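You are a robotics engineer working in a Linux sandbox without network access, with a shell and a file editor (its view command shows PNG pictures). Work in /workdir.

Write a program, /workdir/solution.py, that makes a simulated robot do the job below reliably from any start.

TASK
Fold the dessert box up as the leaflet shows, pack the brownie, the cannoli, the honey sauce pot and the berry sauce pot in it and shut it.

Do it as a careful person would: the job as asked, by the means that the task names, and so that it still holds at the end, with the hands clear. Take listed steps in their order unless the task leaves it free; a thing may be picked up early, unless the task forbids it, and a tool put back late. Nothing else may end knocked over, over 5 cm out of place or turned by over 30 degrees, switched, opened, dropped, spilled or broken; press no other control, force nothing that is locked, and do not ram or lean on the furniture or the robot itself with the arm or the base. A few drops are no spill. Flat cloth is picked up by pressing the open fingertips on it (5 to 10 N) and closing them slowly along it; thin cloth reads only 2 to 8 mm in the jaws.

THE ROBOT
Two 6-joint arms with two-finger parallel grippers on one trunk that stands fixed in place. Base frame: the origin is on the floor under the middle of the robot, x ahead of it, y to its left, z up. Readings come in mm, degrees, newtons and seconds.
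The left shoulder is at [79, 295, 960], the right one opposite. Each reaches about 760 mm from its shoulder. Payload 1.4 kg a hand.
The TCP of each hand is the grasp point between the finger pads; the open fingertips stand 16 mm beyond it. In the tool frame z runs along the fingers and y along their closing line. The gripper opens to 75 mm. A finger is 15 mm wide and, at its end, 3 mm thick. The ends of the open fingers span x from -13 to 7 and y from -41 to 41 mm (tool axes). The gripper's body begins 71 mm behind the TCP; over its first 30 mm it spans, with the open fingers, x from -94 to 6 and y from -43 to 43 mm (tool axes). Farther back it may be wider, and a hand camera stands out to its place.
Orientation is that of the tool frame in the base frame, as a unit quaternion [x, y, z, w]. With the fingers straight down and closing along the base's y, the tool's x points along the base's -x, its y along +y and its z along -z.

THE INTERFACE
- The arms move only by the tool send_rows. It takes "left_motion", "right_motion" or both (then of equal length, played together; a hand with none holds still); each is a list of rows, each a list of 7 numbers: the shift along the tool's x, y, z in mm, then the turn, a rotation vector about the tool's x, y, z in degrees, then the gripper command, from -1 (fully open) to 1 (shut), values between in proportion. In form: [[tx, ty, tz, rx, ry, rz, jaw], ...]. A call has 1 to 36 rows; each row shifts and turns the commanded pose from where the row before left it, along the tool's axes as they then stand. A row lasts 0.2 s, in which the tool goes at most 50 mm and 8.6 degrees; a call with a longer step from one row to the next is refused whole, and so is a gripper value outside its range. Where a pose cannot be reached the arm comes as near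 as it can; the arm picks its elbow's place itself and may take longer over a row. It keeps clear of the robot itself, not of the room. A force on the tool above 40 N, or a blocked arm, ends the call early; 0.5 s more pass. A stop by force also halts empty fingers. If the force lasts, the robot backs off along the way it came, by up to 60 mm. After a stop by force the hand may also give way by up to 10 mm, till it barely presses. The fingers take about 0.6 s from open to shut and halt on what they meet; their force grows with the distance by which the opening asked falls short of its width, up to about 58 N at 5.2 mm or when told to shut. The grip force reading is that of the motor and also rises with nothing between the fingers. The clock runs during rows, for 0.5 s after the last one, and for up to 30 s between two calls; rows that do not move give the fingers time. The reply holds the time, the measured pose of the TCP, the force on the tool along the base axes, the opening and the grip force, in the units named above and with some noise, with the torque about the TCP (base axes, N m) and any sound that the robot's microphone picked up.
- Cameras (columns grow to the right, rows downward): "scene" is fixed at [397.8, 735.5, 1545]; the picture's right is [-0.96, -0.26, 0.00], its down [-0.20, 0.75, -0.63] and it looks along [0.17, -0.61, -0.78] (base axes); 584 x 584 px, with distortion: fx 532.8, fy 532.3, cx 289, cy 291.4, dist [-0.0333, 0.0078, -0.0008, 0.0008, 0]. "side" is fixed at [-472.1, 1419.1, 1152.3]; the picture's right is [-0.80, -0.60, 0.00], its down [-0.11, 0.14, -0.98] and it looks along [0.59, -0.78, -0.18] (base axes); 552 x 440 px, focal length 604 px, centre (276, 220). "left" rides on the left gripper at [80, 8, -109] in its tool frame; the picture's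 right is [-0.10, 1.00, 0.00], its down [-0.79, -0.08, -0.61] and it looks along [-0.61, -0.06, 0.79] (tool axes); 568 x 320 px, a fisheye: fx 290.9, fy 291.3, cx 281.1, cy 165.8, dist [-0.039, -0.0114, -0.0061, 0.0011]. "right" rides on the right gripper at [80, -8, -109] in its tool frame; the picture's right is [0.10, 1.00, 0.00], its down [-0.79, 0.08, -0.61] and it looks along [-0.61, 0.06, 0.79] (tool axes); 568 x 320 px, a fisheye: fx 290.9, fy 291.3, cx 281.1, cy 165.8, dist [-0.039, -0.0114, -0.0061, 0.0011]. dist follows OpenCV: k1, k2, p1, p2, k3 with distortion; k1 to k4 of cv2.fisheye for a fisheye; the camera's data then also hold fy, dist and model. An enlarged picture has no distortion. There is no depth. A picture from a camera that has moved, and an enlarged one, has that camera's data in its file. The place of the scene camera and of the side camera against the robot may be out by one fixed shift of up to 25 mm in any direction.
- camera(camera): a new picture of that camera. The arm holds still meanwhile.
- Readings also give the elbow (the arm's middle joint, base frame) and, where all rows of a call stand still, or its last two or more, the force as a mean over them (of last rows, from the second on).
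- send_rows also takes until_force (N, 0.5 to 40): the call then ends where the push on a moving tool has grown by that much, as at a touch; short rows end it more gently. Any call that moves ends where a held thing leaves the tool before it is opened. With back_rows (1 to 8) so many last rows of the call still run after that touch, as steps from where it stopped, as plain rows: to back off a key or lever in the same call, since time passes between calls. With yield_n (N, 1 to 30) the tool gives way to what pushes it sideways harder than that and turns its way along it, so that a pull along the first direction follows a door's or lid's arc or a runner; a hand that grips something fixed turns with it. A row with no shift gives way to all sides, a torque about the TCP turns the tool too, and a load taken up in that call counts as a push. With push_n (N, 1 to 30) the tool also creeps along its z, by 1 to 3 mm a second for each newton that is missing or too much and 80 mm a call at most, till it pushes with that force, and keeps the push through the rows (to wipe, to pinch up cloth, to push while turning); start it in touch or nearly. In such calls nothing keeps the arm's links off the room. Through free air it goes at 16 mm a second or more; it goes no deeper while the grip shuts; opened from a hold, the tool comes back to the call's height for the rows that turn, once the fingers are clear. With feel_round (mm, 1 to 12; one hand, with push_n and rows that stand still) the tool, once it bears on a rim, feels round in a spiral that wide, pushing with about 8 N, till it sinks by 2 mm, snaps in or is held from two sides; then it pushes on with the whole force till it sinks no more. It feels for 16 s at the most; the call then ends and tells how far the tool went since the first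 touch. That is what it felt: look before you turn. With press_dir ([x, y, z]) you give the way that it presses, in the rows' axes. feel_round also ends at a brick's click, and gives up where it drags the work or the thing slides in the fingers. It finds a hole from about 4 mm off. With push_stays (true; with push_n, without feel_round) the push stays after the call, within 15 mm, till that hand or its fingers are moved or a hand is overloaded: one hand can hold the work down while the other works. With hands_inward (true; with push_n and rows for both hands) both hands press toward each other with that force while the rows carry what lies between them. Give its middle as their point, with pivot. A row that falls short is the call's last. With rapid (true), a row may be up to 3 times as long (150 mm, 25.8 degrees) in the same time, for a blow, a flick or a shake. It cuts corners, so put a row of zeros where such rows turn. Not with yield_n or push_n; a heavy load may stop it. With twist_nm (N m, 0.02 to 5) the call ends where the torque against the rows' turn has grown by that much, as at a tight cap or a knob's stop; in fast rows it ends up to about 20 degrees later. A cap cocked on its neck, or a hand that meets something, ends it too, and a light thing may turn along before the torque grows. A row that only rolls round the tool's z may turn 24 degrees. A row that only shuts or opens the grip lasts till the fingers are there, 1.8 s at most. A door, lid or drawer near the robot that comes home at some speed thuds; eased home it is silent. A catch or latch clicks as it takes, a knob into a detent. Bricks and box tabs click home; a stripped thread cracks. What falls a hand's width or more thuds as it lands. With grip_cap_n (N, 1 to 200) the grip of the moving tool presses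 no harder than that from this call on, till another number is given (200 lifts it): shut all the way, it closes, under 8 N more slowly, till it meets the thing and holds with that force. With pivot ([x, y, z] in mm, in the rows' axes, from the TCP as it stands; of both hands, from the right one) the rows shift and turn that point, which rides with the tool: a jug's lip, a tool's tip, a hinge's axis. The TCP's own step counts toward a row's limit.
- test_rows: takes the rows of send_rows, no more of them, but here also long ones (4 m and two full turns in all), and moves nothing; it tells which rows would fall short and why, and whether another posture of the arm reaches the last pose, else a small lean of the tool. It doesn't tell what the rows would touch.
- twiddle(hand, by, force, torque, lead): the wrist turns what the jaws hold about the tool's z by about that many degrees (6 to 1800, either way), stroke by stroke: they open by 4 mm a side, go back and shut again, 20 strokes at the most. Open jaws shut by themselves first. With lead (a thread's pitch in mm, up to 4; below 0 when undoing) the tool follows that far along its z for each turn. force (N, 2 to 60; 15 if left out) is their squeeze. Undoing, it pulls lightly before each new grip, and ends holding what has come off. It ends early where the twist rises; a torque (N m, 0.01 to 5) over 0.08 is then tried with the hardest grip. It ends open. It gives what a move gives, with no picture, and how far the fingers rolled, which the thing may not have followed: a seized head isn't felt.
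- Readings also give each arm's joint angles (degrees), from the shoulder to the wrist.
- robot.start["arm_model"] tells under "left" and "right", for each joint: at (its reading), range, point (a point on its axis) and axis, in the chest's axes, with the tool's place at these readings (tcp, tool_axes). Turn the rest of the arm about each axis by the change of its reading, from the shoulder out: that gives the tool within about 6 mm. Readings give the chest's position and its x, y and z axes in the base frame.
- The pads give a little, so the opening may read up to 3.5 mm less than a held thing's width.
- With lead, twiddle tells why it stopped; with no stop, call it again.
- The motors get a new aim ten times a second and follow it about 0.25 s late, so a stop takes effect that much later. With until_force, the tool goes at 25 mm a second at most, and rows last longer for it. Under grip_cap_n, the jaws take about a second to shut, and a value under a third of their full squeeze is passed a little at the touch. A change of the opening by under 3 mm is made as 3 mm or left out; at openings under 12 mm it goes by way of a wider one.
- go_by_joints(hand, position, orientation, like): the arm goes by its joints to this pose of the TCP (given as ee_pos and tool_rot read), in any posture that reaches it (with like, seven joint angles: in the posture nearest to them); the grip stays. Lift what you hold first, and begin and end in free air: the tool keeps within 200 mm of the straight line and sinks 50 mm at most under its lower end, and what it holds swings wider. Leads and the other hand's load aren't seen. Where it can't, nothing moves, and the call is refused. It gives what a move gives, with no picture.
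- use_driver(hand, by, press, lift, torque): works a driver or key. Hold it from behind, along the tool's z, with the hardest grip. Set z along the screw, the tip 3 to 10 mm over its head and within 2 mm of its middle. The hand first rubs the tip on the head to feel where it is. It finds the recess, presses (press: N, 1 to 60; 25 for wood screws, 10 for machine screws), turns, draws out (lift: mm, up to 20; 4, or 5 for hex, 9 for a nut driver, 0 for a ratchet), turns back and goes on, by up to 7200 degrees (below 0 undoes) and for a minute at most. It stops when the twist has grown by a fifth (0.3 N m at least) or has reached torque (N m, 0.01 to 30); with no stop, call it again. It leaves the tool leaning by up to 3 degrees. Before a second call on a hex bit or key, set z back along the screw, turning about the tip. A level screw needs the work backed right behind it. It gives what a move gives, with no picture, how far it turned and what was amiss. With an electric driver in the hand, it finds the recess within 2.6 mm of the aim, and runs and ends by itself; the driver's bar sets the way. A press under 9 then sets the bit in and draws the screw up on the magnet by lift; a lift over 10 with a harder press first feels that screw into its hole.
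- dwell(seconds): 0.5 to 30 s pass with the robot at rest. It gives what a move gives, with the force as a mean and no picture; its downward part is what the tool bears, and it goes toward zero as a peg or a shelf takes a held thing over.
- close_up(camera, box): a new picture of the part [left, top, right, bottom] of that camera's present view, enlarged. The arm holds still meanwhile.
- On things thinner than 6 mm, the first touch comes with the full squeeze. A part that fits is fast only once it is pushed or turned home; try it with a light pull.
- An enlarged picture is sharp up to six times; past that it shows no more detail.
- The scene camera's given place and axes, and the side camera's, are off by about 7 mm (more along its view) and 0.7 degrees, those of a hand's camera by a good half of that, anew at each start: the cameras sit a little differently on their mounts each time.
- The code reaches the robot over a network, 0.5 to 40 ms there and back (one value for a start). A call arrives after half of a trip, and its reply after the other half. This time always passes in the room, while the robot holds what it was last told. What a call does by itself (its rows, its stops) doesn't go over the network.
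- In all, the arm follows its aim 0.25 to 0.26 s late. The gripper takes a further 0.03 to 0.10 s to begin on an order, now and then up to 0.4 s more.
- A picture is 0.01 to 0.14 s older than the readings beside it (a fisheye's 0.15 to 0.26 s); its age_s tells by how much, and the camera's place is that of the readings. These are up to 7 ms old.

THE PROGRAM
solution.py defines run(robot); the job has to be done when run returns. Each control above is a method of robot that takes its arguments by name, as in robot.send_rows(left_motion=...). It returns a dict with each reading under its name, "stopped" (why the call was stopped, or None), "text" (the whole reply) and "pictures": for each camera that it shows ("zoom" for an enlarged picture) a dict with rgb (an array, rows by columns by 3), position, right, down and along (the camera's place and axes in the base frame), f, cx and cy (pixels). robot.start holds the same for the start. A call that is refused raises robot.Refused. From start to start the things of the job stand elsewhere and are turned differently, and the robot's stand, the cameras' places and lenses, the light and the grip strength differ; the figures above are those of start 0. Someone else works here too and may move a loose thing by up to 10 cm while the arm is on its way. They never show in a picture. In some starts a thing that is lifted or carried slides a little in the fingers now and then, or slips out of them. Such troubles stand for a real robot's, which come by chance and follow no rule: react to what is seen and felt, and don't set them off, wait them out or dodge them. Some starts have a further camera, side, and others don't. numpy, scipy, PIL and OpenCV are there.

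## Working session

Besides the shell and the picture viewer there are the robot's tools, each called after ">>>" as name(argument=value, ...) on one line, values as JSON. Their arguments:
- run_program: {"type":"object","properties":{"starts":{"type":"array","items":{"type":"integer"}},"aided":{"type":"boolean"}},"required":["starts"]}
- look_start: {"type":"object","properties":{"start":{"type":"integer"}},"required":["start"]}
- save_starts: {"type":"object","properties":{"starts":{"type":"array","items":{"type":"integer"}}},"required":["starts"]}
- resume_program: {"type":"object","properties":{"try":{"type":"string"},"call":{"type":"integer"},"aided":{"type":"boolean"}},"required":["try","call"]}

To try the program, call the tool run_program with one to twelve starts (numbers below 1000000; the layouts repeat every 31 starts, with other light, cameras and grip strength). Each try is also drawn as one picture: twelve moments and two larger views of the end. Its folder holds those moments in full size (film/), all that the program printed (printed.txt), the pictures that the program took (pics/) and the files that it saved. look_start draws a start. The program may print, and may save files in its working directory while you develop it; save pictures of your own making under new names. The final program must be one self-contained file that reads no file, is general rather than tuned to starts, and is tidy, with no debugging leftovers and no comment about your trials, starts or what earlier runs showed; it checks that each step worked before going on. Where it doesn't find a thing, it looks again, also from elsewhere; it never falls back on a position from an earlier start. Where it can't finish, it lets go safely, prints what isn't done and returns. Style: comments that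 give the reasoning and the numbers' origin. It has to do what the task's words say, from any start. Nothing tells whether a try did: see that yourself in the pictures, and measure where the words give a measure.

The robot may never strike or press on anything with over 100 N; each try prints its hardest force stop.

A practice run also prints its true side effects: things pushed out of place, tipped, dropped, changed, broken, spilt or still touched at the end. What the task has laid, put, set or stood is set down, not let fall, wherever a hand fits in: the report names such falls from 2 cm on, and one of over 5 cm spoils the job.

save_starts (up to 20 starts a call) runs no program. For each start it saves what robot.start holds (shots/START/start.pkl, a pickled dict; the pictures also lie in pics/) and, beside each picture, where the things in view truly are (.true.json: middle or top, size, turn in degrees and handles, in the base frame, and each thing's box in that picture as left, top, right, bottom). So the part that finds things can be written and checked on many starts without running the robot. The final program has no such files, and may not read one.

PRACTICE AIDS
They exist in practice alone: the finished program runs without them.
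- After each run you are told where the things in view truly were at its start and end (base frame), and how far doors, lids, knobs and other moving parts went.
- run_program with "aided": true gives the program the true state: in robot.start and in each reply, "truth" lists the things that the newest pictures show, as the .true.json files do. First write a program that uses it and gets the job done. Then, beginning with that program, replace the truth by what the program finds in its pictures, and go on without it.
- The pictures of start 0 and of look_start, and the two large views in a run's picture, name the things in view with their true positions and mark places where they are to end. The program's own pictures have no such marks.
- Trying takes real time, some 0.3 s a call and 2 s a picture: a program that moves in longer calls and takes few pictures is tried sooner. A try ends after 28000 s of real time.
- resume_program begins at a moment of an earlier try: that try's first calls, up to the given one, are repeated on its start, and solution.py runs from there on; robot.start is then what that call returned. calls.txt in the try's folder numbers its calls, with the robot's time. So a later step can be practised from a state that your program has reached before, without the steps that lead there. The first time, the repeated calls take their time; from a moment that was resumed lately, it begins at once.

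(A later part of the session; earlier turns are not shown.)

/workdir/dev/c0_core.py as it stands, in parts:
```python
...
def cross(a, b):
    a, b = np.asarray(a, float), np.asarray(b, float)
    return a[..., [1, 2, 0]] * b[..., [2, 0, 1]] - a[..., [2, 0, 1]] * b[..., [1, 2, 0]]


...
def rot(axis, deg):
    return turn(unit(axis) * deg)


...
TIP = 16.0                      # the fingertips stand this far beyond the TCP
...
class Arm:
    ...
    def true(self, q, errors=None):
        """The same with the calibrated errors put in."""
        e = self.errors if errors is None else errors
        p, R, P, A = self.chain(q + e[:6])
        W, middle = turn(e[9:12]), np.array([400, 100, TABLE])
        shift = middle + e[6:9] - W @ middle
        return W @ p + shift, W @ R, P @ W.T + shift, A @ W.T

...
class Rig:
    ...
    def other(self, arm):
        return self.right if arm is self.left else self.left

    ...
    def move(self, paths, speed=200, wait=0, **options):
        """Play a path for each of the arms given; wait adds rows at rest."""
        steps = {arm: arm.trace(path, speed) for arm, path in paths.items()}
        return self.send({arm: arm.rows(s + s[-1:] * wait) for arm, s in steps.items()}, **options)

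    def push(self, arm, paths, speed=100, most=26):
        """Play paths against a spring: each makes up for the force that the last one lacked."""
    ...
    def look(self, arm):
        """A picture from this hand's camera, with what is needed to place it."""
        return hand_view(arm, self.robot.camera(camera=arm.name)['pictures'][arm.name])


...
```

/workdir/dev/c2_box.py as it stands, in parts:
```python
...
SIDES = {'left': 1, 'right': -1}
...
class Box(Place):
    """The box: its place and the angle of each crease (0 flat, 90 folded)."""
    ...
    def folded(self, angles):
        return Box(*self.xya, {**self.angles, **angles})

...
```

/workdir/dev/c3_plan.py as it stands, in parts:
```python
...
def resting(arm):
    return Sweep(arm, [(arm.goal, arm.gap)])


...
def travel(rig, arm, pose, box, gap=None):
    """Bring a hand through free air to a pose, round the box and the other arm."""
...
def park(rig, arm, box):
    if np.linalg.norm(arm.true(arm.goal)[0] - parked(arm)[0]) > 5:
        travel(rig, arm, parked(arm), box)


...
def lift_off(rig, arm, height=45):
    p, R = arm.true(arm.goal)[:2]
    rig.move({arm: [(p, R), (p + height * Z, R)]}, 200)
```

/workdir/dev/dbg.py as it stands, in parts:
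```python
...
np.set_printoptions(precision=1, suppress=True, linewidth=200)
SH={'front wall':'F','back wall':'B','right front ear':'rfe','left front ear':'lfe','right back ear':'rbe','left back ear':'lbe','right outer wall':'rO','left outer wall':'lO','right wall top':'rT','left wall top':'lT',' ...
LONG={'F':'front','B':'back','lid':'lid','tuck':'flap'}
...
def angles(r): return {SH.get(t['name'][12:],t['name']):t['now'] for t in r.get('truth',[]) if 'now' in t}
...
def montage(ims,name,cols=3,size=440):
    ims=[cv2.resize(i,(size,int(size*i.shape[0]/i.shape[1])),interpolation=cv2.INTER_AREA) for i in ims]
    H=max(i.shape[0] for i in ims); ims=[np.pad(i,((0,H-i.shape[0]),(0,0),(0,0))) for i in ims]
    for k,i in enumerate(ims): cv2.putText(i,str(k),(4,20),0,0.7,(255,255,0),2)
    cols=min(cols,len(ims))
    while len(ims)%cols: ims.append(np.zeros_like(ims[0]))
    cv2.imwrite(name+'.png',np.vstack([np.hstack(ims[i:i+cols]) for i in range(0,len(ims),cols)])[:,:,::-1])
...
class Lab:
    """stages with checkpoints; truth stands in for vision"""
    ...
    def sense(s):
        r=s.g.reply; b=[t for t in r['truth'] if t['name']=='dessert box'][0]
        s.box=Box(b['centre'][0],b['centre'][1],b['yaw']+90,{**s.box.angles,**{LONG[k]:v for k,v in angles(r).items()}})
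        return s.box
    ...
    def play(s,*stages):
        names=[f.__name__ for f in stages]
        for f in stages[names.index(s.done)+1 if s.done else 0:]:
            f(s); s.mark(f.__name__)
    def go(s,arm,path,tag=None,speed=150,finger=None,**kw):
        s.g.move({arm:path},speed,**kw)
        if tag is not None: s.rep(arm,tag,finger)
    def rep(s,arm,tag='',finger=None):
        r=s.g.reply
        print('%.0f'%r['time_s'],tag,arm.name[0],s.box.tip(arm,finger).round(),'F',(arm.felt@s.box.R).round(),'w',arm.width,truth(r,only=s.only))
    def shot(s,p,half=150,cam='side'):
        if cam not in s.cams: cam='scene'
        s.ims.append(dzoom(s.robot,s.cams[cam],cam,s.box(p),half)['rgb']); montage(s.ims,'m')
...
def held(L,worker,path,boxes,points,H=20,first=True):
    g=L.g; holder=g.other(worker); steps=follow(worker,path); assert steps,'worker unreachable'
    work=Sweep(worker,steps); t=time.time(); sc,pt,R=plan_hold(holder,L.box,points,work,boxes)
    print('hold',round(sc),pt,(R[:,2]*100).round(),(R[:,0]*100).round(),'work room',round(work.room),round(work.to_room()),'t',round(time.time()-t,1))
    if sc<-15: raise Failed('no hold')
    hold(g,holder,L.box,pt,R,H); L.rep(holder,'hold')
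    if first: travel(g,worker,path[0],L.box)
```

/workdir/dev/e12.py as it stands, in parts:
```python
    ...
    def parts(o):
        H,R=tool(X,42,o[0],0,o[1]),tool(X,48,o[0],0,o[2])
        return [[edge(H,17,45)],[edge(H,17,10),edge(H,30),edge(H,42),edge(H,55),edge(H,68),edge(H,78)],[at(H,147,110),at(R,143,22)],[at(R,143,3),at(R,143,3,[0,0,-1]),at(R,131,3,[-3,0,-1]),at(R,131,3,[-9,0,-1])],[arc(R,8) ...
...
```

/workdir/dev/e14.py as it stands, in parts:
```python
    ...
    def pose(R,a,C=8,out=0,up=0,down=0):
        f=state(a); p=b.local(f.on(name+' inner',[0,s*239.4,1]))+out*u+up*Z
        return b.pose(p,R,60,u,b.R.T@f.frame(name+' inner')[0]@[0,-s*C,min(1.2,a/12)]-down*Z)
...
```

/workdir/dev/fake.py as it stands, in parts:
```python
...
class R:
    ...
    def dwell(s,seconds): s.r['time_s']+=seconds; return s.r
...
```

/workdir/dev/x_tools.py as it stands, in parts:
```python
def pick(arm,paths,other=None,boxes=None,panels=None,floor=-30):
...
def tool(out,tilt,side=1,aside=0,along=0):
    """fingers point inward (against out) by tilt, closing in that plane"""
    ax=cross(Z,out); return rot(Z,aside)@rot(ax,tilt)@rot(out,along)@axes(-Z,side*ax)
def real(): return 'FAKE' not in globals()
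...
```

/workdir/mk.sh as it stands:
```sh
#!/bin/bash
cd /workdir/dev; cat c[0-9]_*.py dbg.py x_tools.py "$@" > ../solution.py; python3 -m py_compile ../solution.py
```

```bash
cd /workdir
cat > dev/e15.py <<'E'
def lears(L):
    L.box=Box(387,150,1,{**L.box.angles,'front':70,'back':56,'left front ear':86,'left back ear':77})
def tip(L,name,top=62,y=50):
    g=L.g; b=L.sense(); s=SIDES[name]; arm=getattr(g,name); c=name[0]; L.only=['F','B',c+'O',c+'T',c+'I',c+'fe',c+'be',c+'w']
    h=g.other(arm)
    if h.force.any(): lift_off(g,h,60)
    park(g,h,b); b=L.sense()
    lean=b.angles['front']-90; hinge=np.array([0,s*103,0])
    def path(o,angles):
        out=[]
        for a,f in angles:
            T=rot(-s*X,a); W=rot(Y,-10); R=W@tool(-X,0,o[0],0,0); R=W@rot(s*X,o[1])@W.T@R
            p=np.array([-64,s*y,1.4])+W@[0,0,30]
            out.append(b.pose(hinge+T@(p-hinge),T@R,3,None,[0,0,-f],0))
        return out
    def entry(o):
        W=rot(Y,lean); R=W@rot(s*X,o[1])@tool(-X,0,o[0],0,0); p=np.array([-64,s*y,1.4])+W@[0,0,30]
        return [b.pose(p+W@[0,0,60],R,36),b.pose(p,R,36),b.pose(p,R,0)]
    A=[(0,0),(0,4),(15,4),(30,4),(45,4),(top,4)]
    opts=[(abs(a-25)/10,(k,a)) for k in (1,-1) for a in (25,15,35,5)]
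    o=opts[pick(arm,[(c,entry(o)+path(o,A)) for c,o in opts])][1]; print(o); E=entry(o); P=path(o,A)
    travel(g,arm,E[0],b); g.move({arm:E[1:2]},120); g.move({arm:E[2:3]},60,grip_cap_n=200,wait=3); L.rep(arm,'pinch')
    L.go(arm,P[:4],'30',80); L.go(arm,P[4:],'top',80); L.shot([0,s*100,60],200)
    g.reply=L.robot.dwell(seconds=3); L.rep(arm,'3s')
    L.go(arm,path(o,[(45,2),(30,1),(15,0),(0,0)]),'down',100,wait=1)
    p,R=arm.true(arm.goal)[:2]; g.move({arm:[(p+2*Z,R,36),(p+4*Z,R,36),(p+6*Z,R,36),(p+70*Z,R,36)]},150); L.box=b.folded({name+' outer':35}); L.sense()
def roll_parts(b,s,o,x=-5):
    u=s*Y; ax=cross(u,Z); a0=b.angles[('left' if s>0 else 'right')+' outer']
    def at(y,z,tilt=48,gap=0,f=(0,0),jaw=None): return b.pose([x,s*y,z],tool(u,tilt,o[0],0,o[1]),gap,u,[0,s*f[0],f[1]],jaw)
    def arc(a,gap=0):
        p=np.array([x,s*103,1.4])+rot(ax,a)@[0,s*np.interp(a,[20,70],[55,46]),-2]
        return b.pose(p,tool(u,48,o[0],0,o[1]),gap,u,rot(ax,a)@[0,0,3.5])
    return [[at(260,45)],[at(225,25),at(190,18)],[at(160,18,f=(-1,1)),arc(40)],[arc(52),arc(65,20)],[arc(78,45),arc(85,68)],
            [at(106,47,30,64,(-3.5,0))],[at(106,47,14,58,(-3.5,-1))],[at(106,46,0,54,(-3.5,-2))],[at(106,35,0,48,(-3.5,-2))],[at(106,25,0,38,(-3.5,-2))],[at(106,20,0,22,(-3,-1))],[at(105,20,0,9,(-2,0),0)],[at(112,25,0,30),at(112,100,0,30)]]
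def roll_plan(L,name,other=None):
    b=L.box; s=SIDES[name]; arm=getattr(L.g,name)
    opts=[(abs(abs(a)-20)/10,(k,a)) for k in (1,-1) for a in (20,-20,30,-30,10,-10)]
    o=opts[pick(arm,[(c,[p[-1] for p in roll_parts(b,s,o)]) for c,o in opts],other,[b.folded({'back':88})],['lid',name+' wing'])][1]; print(o); return roll_parts(b,s,o)
def raise_(L,name):
    g=L.g; b=L.sense(); s=SIDES[name]; arm=getattr(g,name); c=name[0]; L.only=['F','B',c+'O',c+'T',c+'I',c+'fe',c+'be']; u=s*Y
    P=roll_plan(L,name); travel(g,arm,P[0][0],b)
    held(L,arm,[p[-1] for p in P],[b],[(0,-s*y) for y in (25,40,55)],20,first=False); b=L.sense()
    P=L.mem['P']=roll_plan(L,name,resting(g.other(arm)))
    for k in (1,2): L.go(arm,P[k],'s%d'%k,[0,150,70][k],u,grip_cap_n=25)
    L.finger=u; g.push(arm,P[3:5],70); L.shot([0,s*100,60],130)
def rollover(L,name):
    g=L.g; b=L.sense(); s=SIDES[name]; arm=getattr(g,name); c=name[0]; L.only=['F','B',c+'O',c+'T',c+'I',c+'fe',c+'be']; u=s*Y
    P=roll_plan(L,name,resting(g.other(arm)))
    L.finger=u; g.push(arm,P[5:12],70); g.reply=L.robot.dwell(seconds=1); L.rep(arm,'end',u); L.shot([0,s*100,40],110,'scene')
    L.go(arm,P[12],'off',150,u); L.shot([0,s*100,40],110,'scene')
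def ltip(L): tip(L,'left')
def lraise(L): raise_(L,'left')
def lroll(L): rollover(L,'left')
def run(robot):
    Lab(robot).play(lears,ltip,lraise,lroll)
E
./mk.sh e15.py; python3 dev/fake.py 21 v
```

```text
pick 20.0 4 [51. 33. 99. 99.]
(-1, 25)
8 pinch l [-67.  48.  26.] F [-0.  0. -1.] w 0.0 box(386,152,741,y3,t0) 
10 30 l [-67.  70.  57.] F [-0.  0. -1.] w 0.0 
12 top l [-71. 104.  59.] F [-0.  0. -1.] w 0.0 
15 3s l [-71. 104.  59.] F [-0.  0. -1.] w 0.0 
18 down l [-71.  52.  29.] F [-0.  0. -1.] w 0.0 
pick 19.0 3 [49. 31. 99. 36.]
(1, -30)
hold 24 [  0.  -25.    2.8] [ 29.  37. -88.] [-78.  62.  -0.] work room 31 36 t 0.2
31 hold r [ 10. -21.  -4.] F [ 0.  0. -1.] w 0.0 
pick 19.0 3 [49. 31. 35. 36.]
(1, -30)
32 s1 l [ -3. 191.  22.] F [-0.  0. -1.] w 0.0 
34 s2 l [ -3. 144.  37.] F [-0.  0. -1.] w 0.0 
pick 19.0 3 [49. 31. 35. 36.]
(1, -30)
44 end l [-2. 99. 26.] F [-0.  0. -1.] w 0.0 
45 off l [ -1. 112. 112.] F [-0.  0. -1.] w 30.0 
fake ok 21 45 s 24 calls
```

>>> resume_program(try="032_start21", call=91, aided=true)

```text
start 21: the program crashed; ended at 239 s after 26 calls; force stops 1, the hardest at 49 N; side effects: dessert box is still touched; dessert box left side is still touched; dessert box left inner is still touched; picture: runs/035_start21/film.png
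truly, at the start (base frame, mm): dessert box middle [386.0, 152.0, 741.0], turned -87.0 degrees; brownie middle [471.0, -182.0, 762.0], turned -103.0 degrees; dessert box inside top [390.0, 152.0, 743.0], turned -87.0 degrees; cannoli middle [546.0, -178.0, 763.0], turned -91.0 degrees; honey sauce pot middle [399.0, -141.0, 762.0], turned -95.0 degrees; berry sauce pot middle [329.0, -190.0, 762.0], turned -95.0 degrees; dessert box front wall middle [290.0, 147.0, 741.0], turned to 0.0 degrees (shut 90.0, open 0.0); dessert box right front ear middle [297.0, 19.0, 741.0], turned to -0.0 degrees (shut 90.0, open 0.0); dessert box right outer wall middle [392.0, 16.0, 741.0], turned to 0.0 degrees (shut 90.0, open 0.0); dessert box left front ear middle [284.0, 276.0, 741.0], turned to -0.0 degrees (shut 90.0, open 0.0); dessert box left outer wall middle [379.0, 288.0, 741.0], turned to 0.0 degrees (shut 90.0, open 0.0); dessert box right wall top middle [394.0, -20.0, 741.0], turned to 0.0 degrees (shut 90.0, open 0.0); dessert box back wall middle [482.0, 157.0, 741.0], turned to -0.0 degrees (shut 90.0, open 0.0); dessert box left wall top middle [378.0, 324.0, 741.0], turned to 0.0 degrees (shut 90.0, open 0.0); dessert box right inner wall middle [396.0, -55.0, 741.0], turned to 0.0 degrees (shut 90.0, open 0.0); dessert box right back ear middle [487.0, 28.0, 741.0], turned to 0.0 degrees (shut 90.0, open 0.0)
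truly, at the end (base frame, mm): dessert box middle [390.0, 149.0, 741.0], turned -89.0 degrees; brownie middle [471.0, -183.0, 762.0], turned -103.0 degrees; dessert box inside top [394.0, 149.0, 743.0], turned -89.0 degrees; cannoli middle [546.0, -179.0, 763.0], turned -91.0 degrees; honey sauce pot middle [399.0, -142.0, 762.0], turned -95.0 degrees; berry sauce pot middle [329.0, -191.0, 762.0], turned -95.0 degrees; dessert box left wall top middle [389.0, 224.0, 803.0], turned to 47.8 degrees (shut 90.0, open 0.0); dessert box left inner wall middle [390.0, 190.0, 799.0], turned to 30.0 degrees (shut 90.0, open 0.0); dessert box left outer wall middle [389.0, 240.0, 772.0], turned to 111.7 degrees (shut 90.0, open 0.0); dessert box left front ear middle [322.0, 224.0, 776.0], turned to 146.5 degrees (shut 90.0, open 0.0); dessert box front wall middle [309.0, 148.0, 769.0], turned to 57.4 degrees (shut 90.0, open 0.0); dessert box left back ear middle [456.0, 225.0, 776.0], turned to 147.7 degrees (shut 90.0, open 0.0); dessert box back wall middle [471.0, 149.0, 770.0], turned to 59.3 degrees (shut 90.0, open 0.0); dessert box right outer wall middle [391.0, 13.0, 743.0], turned to 1.9 degrees (shut 90.0, open 0.0); dessert box right front ear middle [310.0, 19.0, 768.0], turned to -0.2 degrees (shut 90.0, open 0.0); dessert box right back ear middle [471.0, 21.0, 768.0], turned to 0.4 degrees (shut 90.0, open 0.0)
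truly, parts that move: dessert box front wall turns from 90 (shut) to 0 (open) degrees: 0 at the start, 0 to 84.7 on the way, 57.4 at the end; dessert box right front ear turns from 90 (shut) to 0 (open) degrees: -0 at the start, -1.2 to -0 on the way, -0.2 at the end; dessert box right outer wall turns from 90 (shut) to 0 (open) degrees: 0 at the start, 0 to 2 on the way, 1.9 at the end; dessert box left front ear turns from 90 (shut) to 0 (open) degrees: -0 at the start, -0 to 153.5 on the way, 146.5 at the end; dessert box left outer wall turns from 90 (shut) to 0 (open) degrees: 0 at the start, -0.1 to 112.3 on the way, 111.7 at the end; dessert box right wall top turns from 90 (shut) to 0 (open) degrees: 0 at the start, 0 to 3.2 on the way, 3.2 at the end; dessert box back wall turns from 90 (shut) to 0 (open) degrees: -0 at the start, -0 to 59.7 on the way, 59.3 at the end; dessert box left wall top turns from 90 (shut) to 0 (open) degrees: 0 at the start, -1.2 to 55.6 on the way, 47.8 at the end
pick 20.0 4 [48. 33. 99. 99.]
(-1, 25)
200 pinch l [-73.  49.  30.] F [-2.  4.  5.] w 2.4 box(390,150,742,y2,t0) B=57 F=69 lbe=77 lfe=86
203 30 l [-73.  81.  53.] F [ 3. -3.  1.] w 2.2 box(382,173,790,y2,t27) B=57 F=81 lO=27 lT=1 lbe=77 lfe=85
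204 top l [-70. 113.  60.] F [-5.  1. 12.] w 2.2 box(388,218,831,y6,t60) B=57 F=84 lO=60 lT=1 lbe=76 lfe=85
208 3s l [-70. 113.  60.] F [-5.  1. 12.] w 2.2 B=57 F=85 lO=60 lT=1 lbe=76 lfe=85
211 down l [-70.  49.  31.] F [-3.  5.  4.] w 2.2 box(388,148,742,y1,t0) B=58 F=80 lO=30 lT=1 lbe=76 lfe=85
## ltip: call 102 t 212.9 box(388,148,743,y1,t1) B=58 F=76 lO=30 lT=1 lbe=76 lfe=85 rfe=-1
pick 19.0 3 [45. 31. 99. 36.]
(1, -30)
hold 24 [  0.  -25.    2.8] [ 29.  37. -88.] [-78.  63.  -0.] work room 29 36 t 0.3
227 hold r [  1. -22.  -0.] F [-8. -7. 24.] w 0.0 box(389,149,741,y1,t0) B=58 F=76 lO=30 lT=1 lfe=85
pick 19.0 3 [46. 31. 36. 36.]
(1, -30)
228 s1 l [ -9. 186.  18.] F [ 2.  4. -4.] w 0.0 B=58 F=76 lO=33 lT=1 lbe=76 lfe=85
230 s2 l [ -6. 140.  49.] F [-2. 10.  5.] w 0.0 box(390,148,741,y1,t0) B=58 F=76 lI=1 lO=57 lT=1 lbe=76 lfe=85
231   push [ -8. 117.  49.] w20 e [-3. -8.  6.] f [ 0. -3.  1.] B=58 F=75 lI=-1 lO=93 lT=-1 lbe=95 lfe=102
232   push [ -5. 108.  48.] w68 e [ 0. -1.  2.] f [ 1. -3. -1.] B=58 F=72 lI=12 lO=102 lT=17 lbe=114 lfe=144
## lraise: call 112 t 233.5 box(390,148,741,y1,t0) B=57 F=69 lI=12 lO=103 lT=17 lbe=114 lfe=138 rO=2
pick 19.0 3 [46. 31. 35. 36.]
(1, -30)
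235   push [-1. 93. 55.] w65 e [  3. -12.  10.] f [-0. -4.  0.] B=55 F=67 lI=13 lO=105 lT=35 lbe=124 lfe=146
236   push [-0. 90. 55.] w58 e [  4. -15.   9.] f [ 0. -2. -3.] B=55 F=64 lI=14 lO=108 lT=51 lbe=134 lfe=148
237   push [ 0. 86. 53.] w54 e [  5. -20.   9.] f [ 1. -0. -6.] B=60 F=59 lI=19 lO=112 lT=56 lbe=148 lfe=154
238   push [-0. 86. 49.] w50 e [  4. -21.  16.] f [  3.   2. -10.] B=59 F=58 lI=29 lO=112 lT=48 lbe=147 lfe=152
  !! 239.1 stopped in row 2 (left hand): the force on the tool passed its limit at 49 N (the readings are from after the stop); the commanded pose is now the measured one
stop
```

```bash
cd /workdir
cat > dev/e16.py <<'E'
def ltip(L):
    L.box=Box(388,148,1,{**L.box.angles,'front':76,'back':58,'left front ear':85,'left back ear':76,'left outer':30})
def curl_parts(b,s,o,x=-5):
    u=s*Y; ax=cross(u,Z); a0=b.angles[('left' if s>0 else 'right')+' outer']
    def at(outer,psi,d,tilt,gap,f=0,jaw=None,finger=None,along=0):
        p=np.array([x,s*103,1.4])+rot(ax,outer)@(65*u)+rot(ax,psi)@(d*u)
        return b.pose(p,tool(u,tilt,o[0],0,o[1]),gap,finger,rot(ax,psi)@(f*Z-along*u),jaw)
    t0=min(52,90-a0)
    return [[at(a0,a0,115,t0,46)],[at(a0,a0,50,t0,46)],[at(a0,a0,50,t0,3,jaw=0)],
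            [at(a0-5,55,52,35,3,0.5,0),at(22,80,54,10,3,1,0,along=1),at(20,90,54,0,3,1,0,along=1)],
            [at(20,98,54,0,30,1.5,None,u),at(20,118,54,0,30,1.5,None,u),at(20,138,54,0,30,1.5,None,u)],
            [at(22,105,56,0,30,0,None,u),at(25,80,60,0,30,0,None,u),at(25,75,110,10,30,0,None,u)]]
def roll_parts(b,s,o,x=-5):
    u=s*Y
    def at(y,z,tilt=50,gap=62,f=(0,0),jaw=None): return b.pose([x,s*y,z],tool(u,tilt,o[0],0,o[1]),gap,u,[0,s*f[0],f[1]],jaw)
    return [[at(235,60)],[at(215,38),at(180,38,f=(-1,0))],[at(160,38,f=(-1.5,0)),at(140,40,f=(-2,0))],[at(122,44,f=(-2,0))],[at(112,47,f=(-2,0))],[at(106,47,f=(-2,0))],
            [at(106,47,30,60,(-2,0))],[at(106,47,14,56,(-1,-1))],[at(106,46,0,52,(-1,-1))],[at(106,36,0,44,(0,-1))],[at(106,28,0,32,(0,-1))],[at(106,24,0,20,(0,-1))],[at(105,22,0,9,(0,0),0)],[at(112,25,0,30),at(112,100,0,30)]]
def best(L,name,parts,other=None,want=20):
    b=L.box; s=SIDES[name]; arm=getattr(L.g,name)
    opts=[(abs(abs(a)-want)/10,(k,a)) for k in (1,-1) for a in (0,20,-20,30,-30,10,-10)]
    o=opts[pick(arm,[(c,[p[-1] for p in parts(b,s,o)]) for c,o in opts],other,[b.folded({'back':b.angles['back']+10})],['lid',name+' wing'])][1]; print(o); return parts(b,s,o)
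def curl(L,name):
    g=L.g; b=L.sense(); s=SIDES[name]; arm=getattr(g,name); c=name[0]; L.only=['F','B',c+'O',c+'T',c+'I',c+'fe',c+'be']; u=s*Y
    C=best(L,name,curl_parts,None,0); P=best(L,name,roll_parts,None,10); travel(g,arm,C[0][0],b)
    held(L,arm,[p[-1] for p in C+P],[b],[(0,-s*y) for y in (25,40,55)],20,first=False); b=L.sense()
    C=best(L,name,curl_parts,resting(g.other(arm)),0)
    L.go(arm,C[0]+C[1],'in',120); L.go(arm,C[2],'pinch',60,grip_cap_n=30,wait=3)
    L.go(arm,C[3],'90',100); L.shot([0,s*130,50],120); L.go(arm,C[4],'138',80,u); L.shot([0,s*130,50],120)
    g.reply=L.robot.dwell(seconds=3); L.rep(arm,'3s',u); L.go(arm,C[5],'off',200,u); L.box=b.folded({name+' top':60}); L.sense()
def raise_(L,name):
    g=L.g; b=L.sense(); s=SIDES[name]; arm=getattr(g,name); c=name[0]; L.only=['F','B',c+'O',c+'T',c+'I',c+'fe',c+'be']; u=s*Y
    P=best(L,name,roll_parts,resting(g.other(arm)),10); L.finger=u
    g.move({arm:P[0]},200); L.go(arm,P[1],'s1',120,u,grip_cap_n=15); g.push(arm,P[2:6],70); L.shot([0,s*100,60],120)
def rollover(L,name):
    g=L.g; b=L.sense(); s=SIDES[name]; arm=getattr(g,name); c=name[0]; L.only=['F','B',c+'O',c+'T',c+'I',c+'fe',c+'be']; u=s*Y
    P=best(L,name,roll_parts,resting(g.other(arm)),10); L.finger=u
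    g.push(arm,P[6:9],70); L.shot([0,s*100,60],120); g.push(arm,P[9:13],70); g.reply=L.robot.dwell(seconds=1); L.rep(arm,'end',u); L.shot([0,s*100,40],110)
    L.go(arm,P[13],'off',150,u); L.shot([0,s*100,40],110,'scene')
def lcurl(L): curl(L,'left')
def lraise(L): raise_(L,'left')
def lroll(L): rollover(L,'left')
def run(robot):
    Lab(robot).play(ltip,lcurl,lraise,lroll)
E
./mk.sh e16.py; python3 dev/fake.py 21 v
```

```text
pick 18.0 2 [37. 48. 99. 72.]
(1, -20)
pick 20.0 6 [36. 53. 99. 38.]
(1, -10)
hold 24 [  0.  -25.    2.8] [ 29.  37. -88.] [-78.  63.  -0.] work room 24 53 t 0.2
11 hold r [ 10. -21.  -4.] F [ 0.  0. -1.] w 0.0 box(386,152,741,y3,t0) 
pick 18.0 2 [37. 48. 74. 72.]
(1, -20)
12 in l [ -1. 200.  66.] F [-0.  0. -1.] w 46.0 
14 pinch l [ -1. 200.  66.] F [-0.  0. -1.] w 0.0 
16 90 l [ -2. 165.  83.] F [-0.  0. -1.] w 0.0 
18 138 l [-11. 126.  49.] F [-0.  0. -1.] w 30.0 
21 3s l [-11. 126.  49.] F [-0.  0. -1.] w 30.0 
22 off l [ -2. 190. 148.] F [-0.  0. -1.] w 30.0 
pick 20.0 6 [36. 53. 36. 38.]
(1, -10)
25 s1 l [ -1. 177.  45.] F [-0.  0. -1.] w 62.0 
pick 20.0 6 [36. 53. 36. 38.]
(1, -10)
36 end l [-13. 101.  11.] F [-0.  0. -1.] w 0.0 
37 off l [ -1. 112. 112.] F [-0.  0. -1.] w 30.0 
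fake ok 21 37 s 24 calls
```

>>> resume_program(try="035_start21", call=102, aided=true)

```text
start 21: the program crashed; ended at 260 s after 31 calls; force stops 0; side effects: dessert box is still touched; dessert box left inner is still touched; picture: runs/036_start21/film.png
truly, at the start (base frame, mm): dessert box middle [386.0, 152.0, 741.0], turned -87.0 degrees; brownie middle [471.0, -182.0, 762.0], turned -103.0 degrees; dessert box inside top [390.0, 152.0, 743.0], turned -87.0 degrees; cannoli middle [546.0, -178.0, 763.0], turned -91.0 degrees; honey sauce pot middle [399.0, -141.0, 762.0], turned -95.0 degrees; berry sauce pot middle [329.0, -190.0, 762.0], turned -95.0 degrees; dessert box front wall middle [290.0, 147.0, 741.0], turned to 0.0 degrees (shut 90.0, open 0.0); dessert box right front ear middle [297.0, 19.0, 741.0], turned to -0.0 degrees (shut 90.0, open 0.0); dessert box right outer wall middle [392.0, 16.0, 741.0], turned to 0.0 degrees (shut 90.0, open 0.0); dessert box left front ear middle [284.0, 276.0, 741.0], turned to -0.0 degrees (shut 90.0, open 0.0); dessert box left outer wall middle [379.0, 288.0, 741.0], turned to 0.0 degrees (shut 90.0, open 0.0); dessert box right wall top middle [394.0, -20.0, 741.0], turned to 0.0 degrees (shut 90.0, open 0.0); dessert box back wall middle [482.0, 157.0, 741.0], turned to -0.0 degrees (shut 90.0, open 0.0); dessert box left wall top middle [378.0, 324.0, 741.0], turned to 0.0 degrees (shut 90.0, open 0.0); dessert box right inner wall middle [396.0, -55.0, 741.0], turned to 0.0 degrees (shut 90.0, open 0.0); dessert box right back ear middle [487.0, 28.0, 741.0], turned to 0.0 degrees (shut 90.0, open 0.0)
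truly, at the end (base frame, mm): dessert box middle [389.0, 148.0, 741.0], turned -89.0 degrees; brownie middle [471.0, -183.0, 762.0], turned -103.0 degrees; dessert box inside top [393.0, 148.0, 743.0], turned -89.0 degrees; cannoli middle [546.0, -179.0, 763.0], turned -91.0 degrees; honey sauce pot middle [399.0, -142.0, 762.0], turned -95.0 degrees; berry sauce pot middle [329.0, -191.0, 762.0], turned -95.0 degrees; dessert box left inner wall middle [387.0, 259.0, 842.0], turned to 20.1 degrees (shut 90.0, open 0.0); dessert box left wall top middle [387.0, 269.0, 808.0], turned to 11.9 degrees (shut 90.0, open 0.0); dessert box front wall middle [317.0, 147.0, 773.0], turned to 75.3 degrees (shut 90.0, open 0.0); dessert box left outer wall middle [387.0, 260.0, 773.0], turned to 75.1 degrees (shut 90.0, open 0.0); dessert box left front ear middle [343.0, 250.0, 779.0], turned to 85.8 degrees (shut 90.0, open 0.0); dessert box back wall middle [470.0, 149.0, 769.0], turned to 58.5 degrees (shut 90.0, open 0.0); dessert box left back ear middle [443.0, 254.0, 783.0], turned to 80.9 degrees (shut 90.0, open 0.0); dessert box right outer wall middle [391.0, 12.0, 743.0], turned to 2.0 degrees (shut 90.0, open 0.0); dessert box right front ear middle [318.0, 19.0, 772.0], turned to -1.0 degrees (shut 90.0, open 0.0); dessert box right back ear middle [471.0, 21.0, 768.0], turned to 0.4 degrees (shut 90.0, open 0.0)
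truly, parts that move: dessert box front wall turns from 90 (shut) to 0 (open) degrees: 0 at the start, 0 to 84.7 on the way, 75.3 at the end; dessert box right front ear turns from 90 (shut) to 0 (open) degrees: -0 at the start, -1.2 to -0 on the way, -1 at the end; dessert box right outer wall turns from 90 (shut) to 0 (open) degrees: 0 at the start, 0 to 2 on the way, 2 at the end; dessert box left front ear turns from 90 (shut) to 0 (open) degrees: -0 at the start, -0 to 95.8 on the way, 85.8 at the end; dessert box left outer wall turns from 90 (shut) to 0 (open) degrees: 0 at the start, -0.1 to 91.7 on the way, 75.1 at the end; dessert box right wall top turns from 90 (shut) to 0 (open) degrees: 0 at the start, 0 to 3.3 on the way, 3.2 at the end; dessert box back wall turns from 90 (shut) to 0 (open) degrees: -0 at the start, -0 to 58.5 on the way, 58.5 at the end; dessert box left wall top turns from 90 (shut) to 0 (open) degrees: 0 at the start, -6 to 32.3 on the way, 11.9 at the end

hold 24 [  0.  -25.    2.8] [ 29.  37. -88.] [-78.  63.  -0.] work room 26 53 t 0.2
226 hold r [ -1. -22.  -1.] F [-7. -6. 24.] w 0.0 box(388,148,741,y1,t0) B=58 F=76 lT=1 lbe=76 lfe=85
pick 18.0 2 [41. 48. 75. 72.]
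(1, -20)
227 in l [-12. 197.  59.] F [ 3.  5. -3.] w 46.1 B=58 F=76 lO=30 lT=1 lbe=76 lfe=85
231 pinch l [ -7. 199.  58.] F [0. 5. 1.] w 2.4 B=58 F=76 lI=5 lO=28 lT=4 lbe=76 lfe=85
233 90 l [ -5. 161.  81.] F [4. 3. 4.] w 2.3 box(389,148,741,y1,t0) B=58 F=76 lI=22 lO=34 lT=32 lbe=76 lfe=85
235 138 l [ -8. 128.  57.] F [0. 2. 6.] w 30.5 B=58 F=76 lI=8 lO=69 lT=16 lbe=77 lfe=85
238 3s l [ -8. 128.  57.] F [0. 2. 6.] w 30.5 B=58 F=76 lI=8 lO=69 lT=16 lbe=77 lfe=85
240 off l [  3. 197. 139.] F [ 0. -1. -2.] w 30.4 B=58 F=76 lI=7 lO=36 lT=12 lfe=85
## lcurl: call 114 t 240.0 box(389,148,741,y1,t0) B=58 F=76 lI=7 lO=36 lT=12 lfe=85 rO=2 rT=3 rfe=-1
pick 20.0 6 [41. 53. 35. 39.]
(1, -10)
243 s1 l [ -9. 174.  40.] F [ 3.  4. -2.] w 62.3 B=58 F=76 lI=7 lO=36 lT=12 lbe=77 lfe=85
245   push [-11. 135.  39.] w62 e [-5. -5. -0.] f [-0. -2.  0.] B=58 F=76 lI=7 lO=54 lT=12 lbe=77 lfe=85
246   push [ -8. 121.  44.] w62 e [-3. -1.  1.] f [ 0. -1.  1.] B=58 F=76 lI=6 lO=70 lT=10 lbe=78 lfe=85
247   push [ -7. 112.  46.] w62 e [-2.  0. -1.] f [ 1. -1.  0.] B=58 F=76 lO=80 lT=2 lbe=84 lfe=87
248   push [ -7. 106.  47.] w62 e [-2.  1. -0.] f [ 1. -1.  0.] B=58 F=76 lI=-1 lO=88 lT=-6 lbe=88 lfe=89
## lraise: call 122 t 248.7 box(389,148,741,y1,t0) B=58 F=76 lI=-1 lO=88 lT=-6 lbe=88 lfe=89 rO=2 rfe=-1
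pick 20.0 6 [41. 53. 35. 39.]
(1, -10)
250   push [ -1. 104.  49.] w59 e [ 4. -2.  2.] f [ 0. -2.  0.] B=58 F=75 lI=4 lO=92 lbe=92 lfe=96
251   push [ -1. 105.  49.] w56 e [ 4. -1.  2.] f [-0. -1. -1.] B=58 F=75 lI=7 lO=91 lT=4 lbe=91 lfe=92
252   push [ -3. 103.  46.] w52 e [ 1. -3. -0.] f [-1. -1. -2.] B=58 F=75 lI=14 lO=92 lT=14 lbe=94 lfe=96
254   push [ -5. 106.  38.] w43 e [-0.  0.  1.] f [ 0.  0. -1.] B=58 F=75 lI=18 lO=91 lT=17 lbe=93 lfe=92
255   push [ -5. 109.  36.] w38 e [-0. -0.  8.] f [ 0. -0. -2.] B=58 F=75 lI=21 lO=88 lT=18 lbe=90 lfe=89
255   push [ -5. 119.  34.] w38 e [-0.  4. 10.] f [ 1. -0. -5.] B=58 F=75 lI=31 lO=79 lT=19 lbe=83 lfe=86
256   push [ -5. 131.  29.] w38 e [-1. 12.  6.] f [ 1. -1. -9.] B=58 F=75 lI=42 lO=67 lT=24 lbe=78 lfe=86
258 end l [ -5. 131.  29.] F [-3.  4. 19.] w 38.2 B=58 F=75 lI=43 lO=61 lT=30 lbe=77 lfe=86
  !! 260.0 stopped in row 5 (left hand): the held thing left the tool; the commanded pose is now the measured one
stop
```

View /workdir/runs/036_start21/m.png

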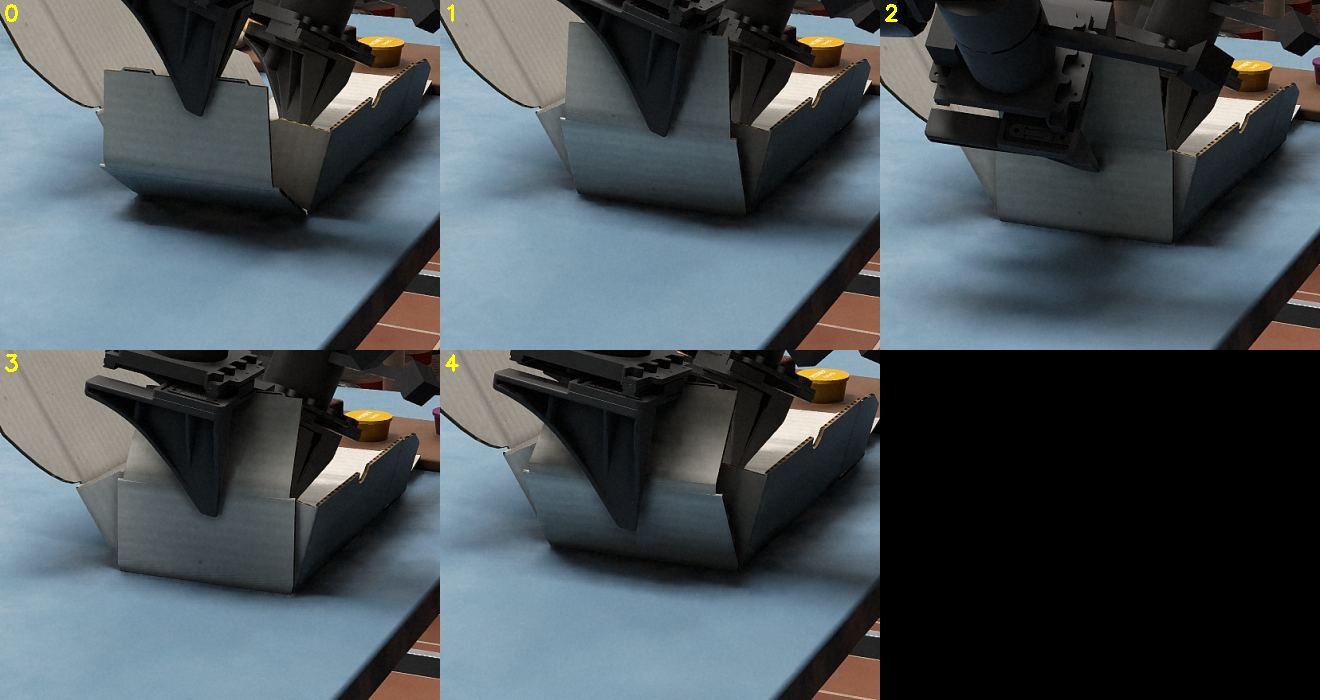

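```bash
cd /workdir
cat > dev/e17.py <<'E'
def ltip(L):
    L.box=Box(388,148,1,{**L.box.angles,'front':76,'back':58,'left front ear':85,'left back ear':76,'left outer':30})
def roll_parts(b,s,o,x=-5):
    u=s*Y; ax=cross(u,Z); a0=b.angles[('left' if s>0 else 'right')+' outer']
    def up(outer,psi,tilt,gap,d=58,f=2):
        p=np.array([x,s*103,1.4])+rot(ax,outer)@(65*u)+rot(ax,psi)@(d*u-1.4*Z)
        return b.pose(p,tool(u,tilt,o[0],0,o[1]),gap,-u,rot(ax,psi)@(f*Z))
    def at(z,tilt,gap,f=(0,0),jaw=None,y=105): return b.pose([x,s*y,z],tool(u,tilt,o[0],0,o[1]),gap,u,[0,s*f[0],f[1]],jaw)
    return [[up(a0-12,a0-12,50,20,90,0)],[up(a0-6,a0-6,50,20,58,0),up(a0+3,a0+5,50,25,58,0.5)],
            [up(45,59,50,55,f=1),up(59,89,50,75,f=1.5)],[up(70,115,50,75),up(76,138,50,75)],[up(80,165,32,66)],
            [at(46,18,59,(-1,-1))],[at(44,4,54,(-1,-1))],[at(34,0,46,(0,-1))],[at(26,0,34,(0,-1))],[at(22,0,20,(0,-1))],[at(20,0,9,(0,0),0)],[at(22,0,30,y=107),at(24,0,30,y=110),at(26,0,30,y=113),at(100,0,30,y=113)]]
def best(L,name,parts,other=None,want=20):
    b=L.box; s=SIDES[name]; arm=getattr(L.g,name)
    opts=[(abs(abs(a)-want)/10,(k,a)) for k in (1,-1) for a in (0,20,-20,30,-30,10,-10)]
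    o=opts[pick(arm,[(c,[p[-1] for p in parts(b,s,o)]) for c,o in opts],other,[b.folded({'back':b.angles['back']+10})],['lid',name+' wing'])][1]; print(o); return parts(b,s,o)
def ready(L,name):
    g=L.g; b=L.sense(); s=SIDES[name]; arm=getattr(g,name); c=name[0]; L.only=['F','B',c+'O',c+'T',c+'I',c+'fe',c+'be']; u=s*Y
    P=best(L,name,roll_parts,None,10); travel(g,arm,P[0][0],b)
    held(L,arm,[p[-1] for p in P],[b],[(0,-s*y) for y in (25,40,55)],20,first=False); b=L.sense()
def sweep(L,name):
    g=L.g; b=L.sense(); s=SIDES[name]; arm=getattr(g,name); c=name[0]; L.only=['F','B',c+'O',c+'T',c+'I',c+'fe',c+'be']; u=s*Y
    P=best(L,name,roll_parts,resting(g.other(arm)),10); L.finger=-u
    g.move({arm:P[0]},200); L.go(arm,P[1],'s1',100,-u,grip_cap_n=15); g.push(arm,P[2:6],120); L.shot([0,s*100,60],120)
def rollover(L,name):
    g=L.g; b=L.sense(); s=SIDES[name]; arm=getattr(g,name); c=name[0]; L.only=['F','B',c+'O',c+'T',c+'I',c+'fe',c+'be']; u=s*Y
    P=best(L,name,roll_parts,resting(g.other(arm)),10); L.finger=u
    if real() and b.angles[name+' top']+b.angles[name+' inner']<60: raise SystemExit
    g.push(arm,P[6:9],70); L.shot([0,s*100,60],120); g.push(arm,P[9:11],70); g.reply=L.robot.dwell(seconds=1); L.rep(arm,'end',u); L.shot([0,s*100,40],110); L.ims.append(g.look(g.other(arm)).rgb); montage(L.ims,'m') if real() else 0
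def free(L,name):
    g=L.g; b=L.sense(); s=SIDES[name]; arm=getattr(g,name); u=s*Y; P=best(L,name,roll_parts,resting(g.other(arm)),10)
    L.go(arm,P[11],'off',150,u); L.shot([0,s*100,40],110)
def lready(L): ready(L,'left')
def lsweep(L): sweep(L,'left')
def lroll(L): rollover(L,'left')
def lfree(L): free(L,'left')
def run(robot):
    Lab(robot).play(ltip,lready,lsweep,lroll,lfree)
E
./mk.sh e17.py; python3 dev/fake.py 21 v
```

```text
pick 20.0 6 [30. 48. 99. 38.]
(1, -10)
hold 24 [  0.  -25.    2.8] [ 29.  37. -88.] [-78.  63.  -0.] work room 21 53 t 0.2
11 hold r [ 10. -21.  -4.] F [ 0.  0. -1.] w 0.0 box(386,152,741,y3,t0) 
pick 20.0 6 [30. 48. 38. 38.]
(1, -10)
12 s1 l [ -7. 200.  80.] F [-0.  0. -1.] w 25.0 
pick 20.0 6 [30. 48. 38. 38.]
(1, -10)
22 end l [-13. 101.   9.] F [-0.  0. -1.] w 0.0 
pick 20.0 6 [30. 48. 38. 38.]
(1, -10)
24 off l [ -1. 112. 112.] F [-0.  0. -1.] w 30.0 
fake ok 21 24 s 17 calls
```

>>> resume_program(try="035_start21", call=102, aided=true)

```text
start 21: the program crashed; ended at 238 s after 15 calls; force stops 1, the hardest at 43 N; side effects: dessert box is still touched; dessert box left roll is still touched; dessert box left inner is still touched; picture: runs/037_start21/film.png
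truly, at the start (base frame, mm): dessert box middle [386.0, 152.0, 741.0], turned -87.0 degrees; brownie middle [471.0, -182.0, 762.0], turned -103.0 degrees; dessert box inside top [390.0, 152.0, 743.0], turned -87.0 degrees; cannoli middle [546.0, -178.0, 763.0], turned -91.0 degrees; honey sauce pot middle [399.0, -141.0, 762.0], turned -95.0 degrees; berry sauce pot middle [329.0, -190.0, 762.0], turned -95.0 degrees; dessert box front wall middle [290.0, 147.0, 741.0], turned to 0.0 degrees (shut 90.0, open 0.0); dessert box right front ear middle [297.0, 19.0, 741.0], turned to -0.0 degrees (shut 90.0, open 0.0); dessert box right outer wall middle [392.0, 16.0, 741.0], turned to 0.0 degrees (shut 90.0, open 0.0); dessert box left front ear middle [284.0, 276.0, 741.0], turned to -0.0 degrees (shut 90.0, open 0.0); dessert box left outer wall middle [379.0, 288.0, 741.0], turned to 0.0 degrees (shut 90.0, open 0.0); dessert box right wall top middle [394.0, -20.0, 741.0], turned to 0.0 degrees (shut 90.0, open 0.0); dessert box back wall middle [482.0, 157.0, 741.0], turned to -0.0 degrees (shut 90.0, open 0.0); dessert box left wall top middle [378.0, 324.0, 741.0], turned to 0.0 degrees (shut 90.0, open 0.0); dessert box right inner wall middle [396.0, -55.0, 741.0], turned to 0.0 degrees (shut 90.0, open 0.0); dessert box right back ear middle [487.0, 28.0, 741.0], turned to 0.0 degrees (shut 90.0, open 0.0)
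truly, at the end (base frame, mm): dessert box middle [389.0, 148.0, 741.0], turned -89.0 degrees; brownie middle [471.0, -183.0, 762.0], turned -103.0 degrees; dessert box inside top [393.0, 148.0, 743.0], turned -89.0 degrees; cannoli middle [546.0, -179.0, 763.0], turned -91.0 degrees; honey sauce pot middle [399.0, -142.0, 762.0], turned -95.0 degrees; berry sauce pot middle [329.0, -191.0, 762.0], turned -95.0 degrees; dessert box left wall top middle [387.0, 234.0, 808.0], turned to 10.7 degrees (shut 90.0, open 0.0); dessert box left inner wall middle [388.0, 201.0, 810.0], turned to 66.6 degrees (shut 90.0, open 0.0); dessert box left outer wall middle [387.0, 243.0, 773.0], turned to 103.9 degrees (shut 90.0, open 0.0); dessert box left front ear middle [329.0, 228.0, 779.0], turned to 131.6 degrees (shut 90.0, open 0.0); dessert box left back ear middle [445.0, 235.0, 781.0], turned to 119.1 degrees (shut 90.0, open 0.0); dessert box front wall middle [310.0, 147.0, 770.0], turned to 63.9 degrees (shut 90.0, open 0.0); dessert box back wall middle [469.0, 149.0, 770.0], turned to 59.9 degrees (shut 90.0, open 0.0); dessert box right outer wall middle [390.0, 12.0, 743.0], turned to 1.9 degrees (shut 90.0, open 0.0); dessert box right front ear middle [312.0, 18.0, 769.0], turned to -0.4 degrees (shut 90.0, open 0.0); dessert box right back ear middle [470.0, 20.0, 769.0], turned to 0.4 degrees (shut 90.0, open 0.0)
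truly, parts that move: dessert box front wall turns from 90 (shut) to 0 (open) degrees: 0 at the start, 0 to 75.5 on the way, 63.9 at the end; dessert box right front ear turns from 90 (shut) to 0 (open) degrees: -0 at the start, -1 to -0 on the way, -0.4 at the end; dessert box right outer wall turns from 90 (shut) to 0 (open) degrees: 0 at the start, 0 to 2 on the way, 1.9 at the end; dessert box left front ear turns from 90 (shut) to 0 (open) degrees: -0 at the start, -0 to 144 on the way, 131.6 at the end; dessert box left outer wall turns from 90 (shut) to 0 (open) degrees: 0 at the start, 0 to 104.6 on the way, 103.9 at the end; dessert box right wall top turns from 90 (shut) to 0 (open) degrees: 0 at the start, 0 to 3.3 on the way, 3.3 at the end; dessert box back wall turns from 90 (shut) to 0 (open) degrees: -0 at the start, -0 to 59.9 on the way, 59.9 at the end; dessert box left wall top turns from 90 (shut) to 0 (open) degrees: 0 at the start, 0 to 21.3 on the way, 10.7 at the end
pick 20.0 6 [36. 47. 99. 38.]
(1, -10)
hold 24 [  0.  -25.    2.8] [ 29.  37. -88.] [-78.  63.  -0.] work room 24 52 t 0.2
226 hold r [  0. -23.  -1.] F [-7. -8. 24.] w 0.0 box(388,148,741,y1,t0) B=58 F=76 lO=30 lT=1 lfe=85
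## lready: call 106 t 225.8 box(388,148,741,y1,t0) B=58 F=76 lO=30 lT=1 lfe=85 rO=2 rT=3 rfe=-1
pick 20.0 6 [36. 47. 38. 38.]
(1, -10)
228 s1 l [-11. 202.  70.] F [ 3.  5. -2.] w 25.0 B=58 F=76 lO=37 lT=1 lbe=76 lfe=85
229   push [-11. 136. 115.] w75 e [-6. -3. -1.] f [ 0. -1.  0.] B=58 F=76 lI=5 lO=71 lT=6 lbe=78 lfe=85
231   push [ -7.  77. 102.] w75 e [-2.  1. -2.] f [ 1. -1. -1.] B=58 F=75 lI=13 lO=95 lT=15 lbe=100 lfe=110
232   push [-6. 59. 86.] w66 e [-1.  0.  4.] f [ 1. -0. -1.] B=58 F=73 lI=27 lO=101 lT=21 lbe=112 lfe=142
233   push [-4. 53. 77.] w60 e [ 1.  4. 12.] f [ 1. -1. -2.] B=59 F=70 lI=53 lO=103 lT=10 lbe=114 lfe=144
## lsweep: call 114 t 234.1 box(389,148,741,y1,t0) B=59 F=68 lI=55 lO=103 lT=9 lbe=114 lfe=138 rO=2
pick 20.0 6 [64. 62. 38. 36.]
(1, -10)
236   push [ -4. 105.  64.] w53 e [ 1.  1. 20.] f [-0. -1. -1.] B=59 F=66 lI=67 lO=104 lT=7 lbe=116 lfe=134
237   push [-6. 98. 58.] w46 e [-1. -7. 26.] f [  1.  -1. -10.] B=60 F=65 lI=70 lO=105 lT=7 lbe=119 lfe=135
  !! 238.1 stopped in row 3 (left hand): the force on the tool passed its limit at 43 N (the readings are from after the stop); the commanded pose is now the measured one
stop
```

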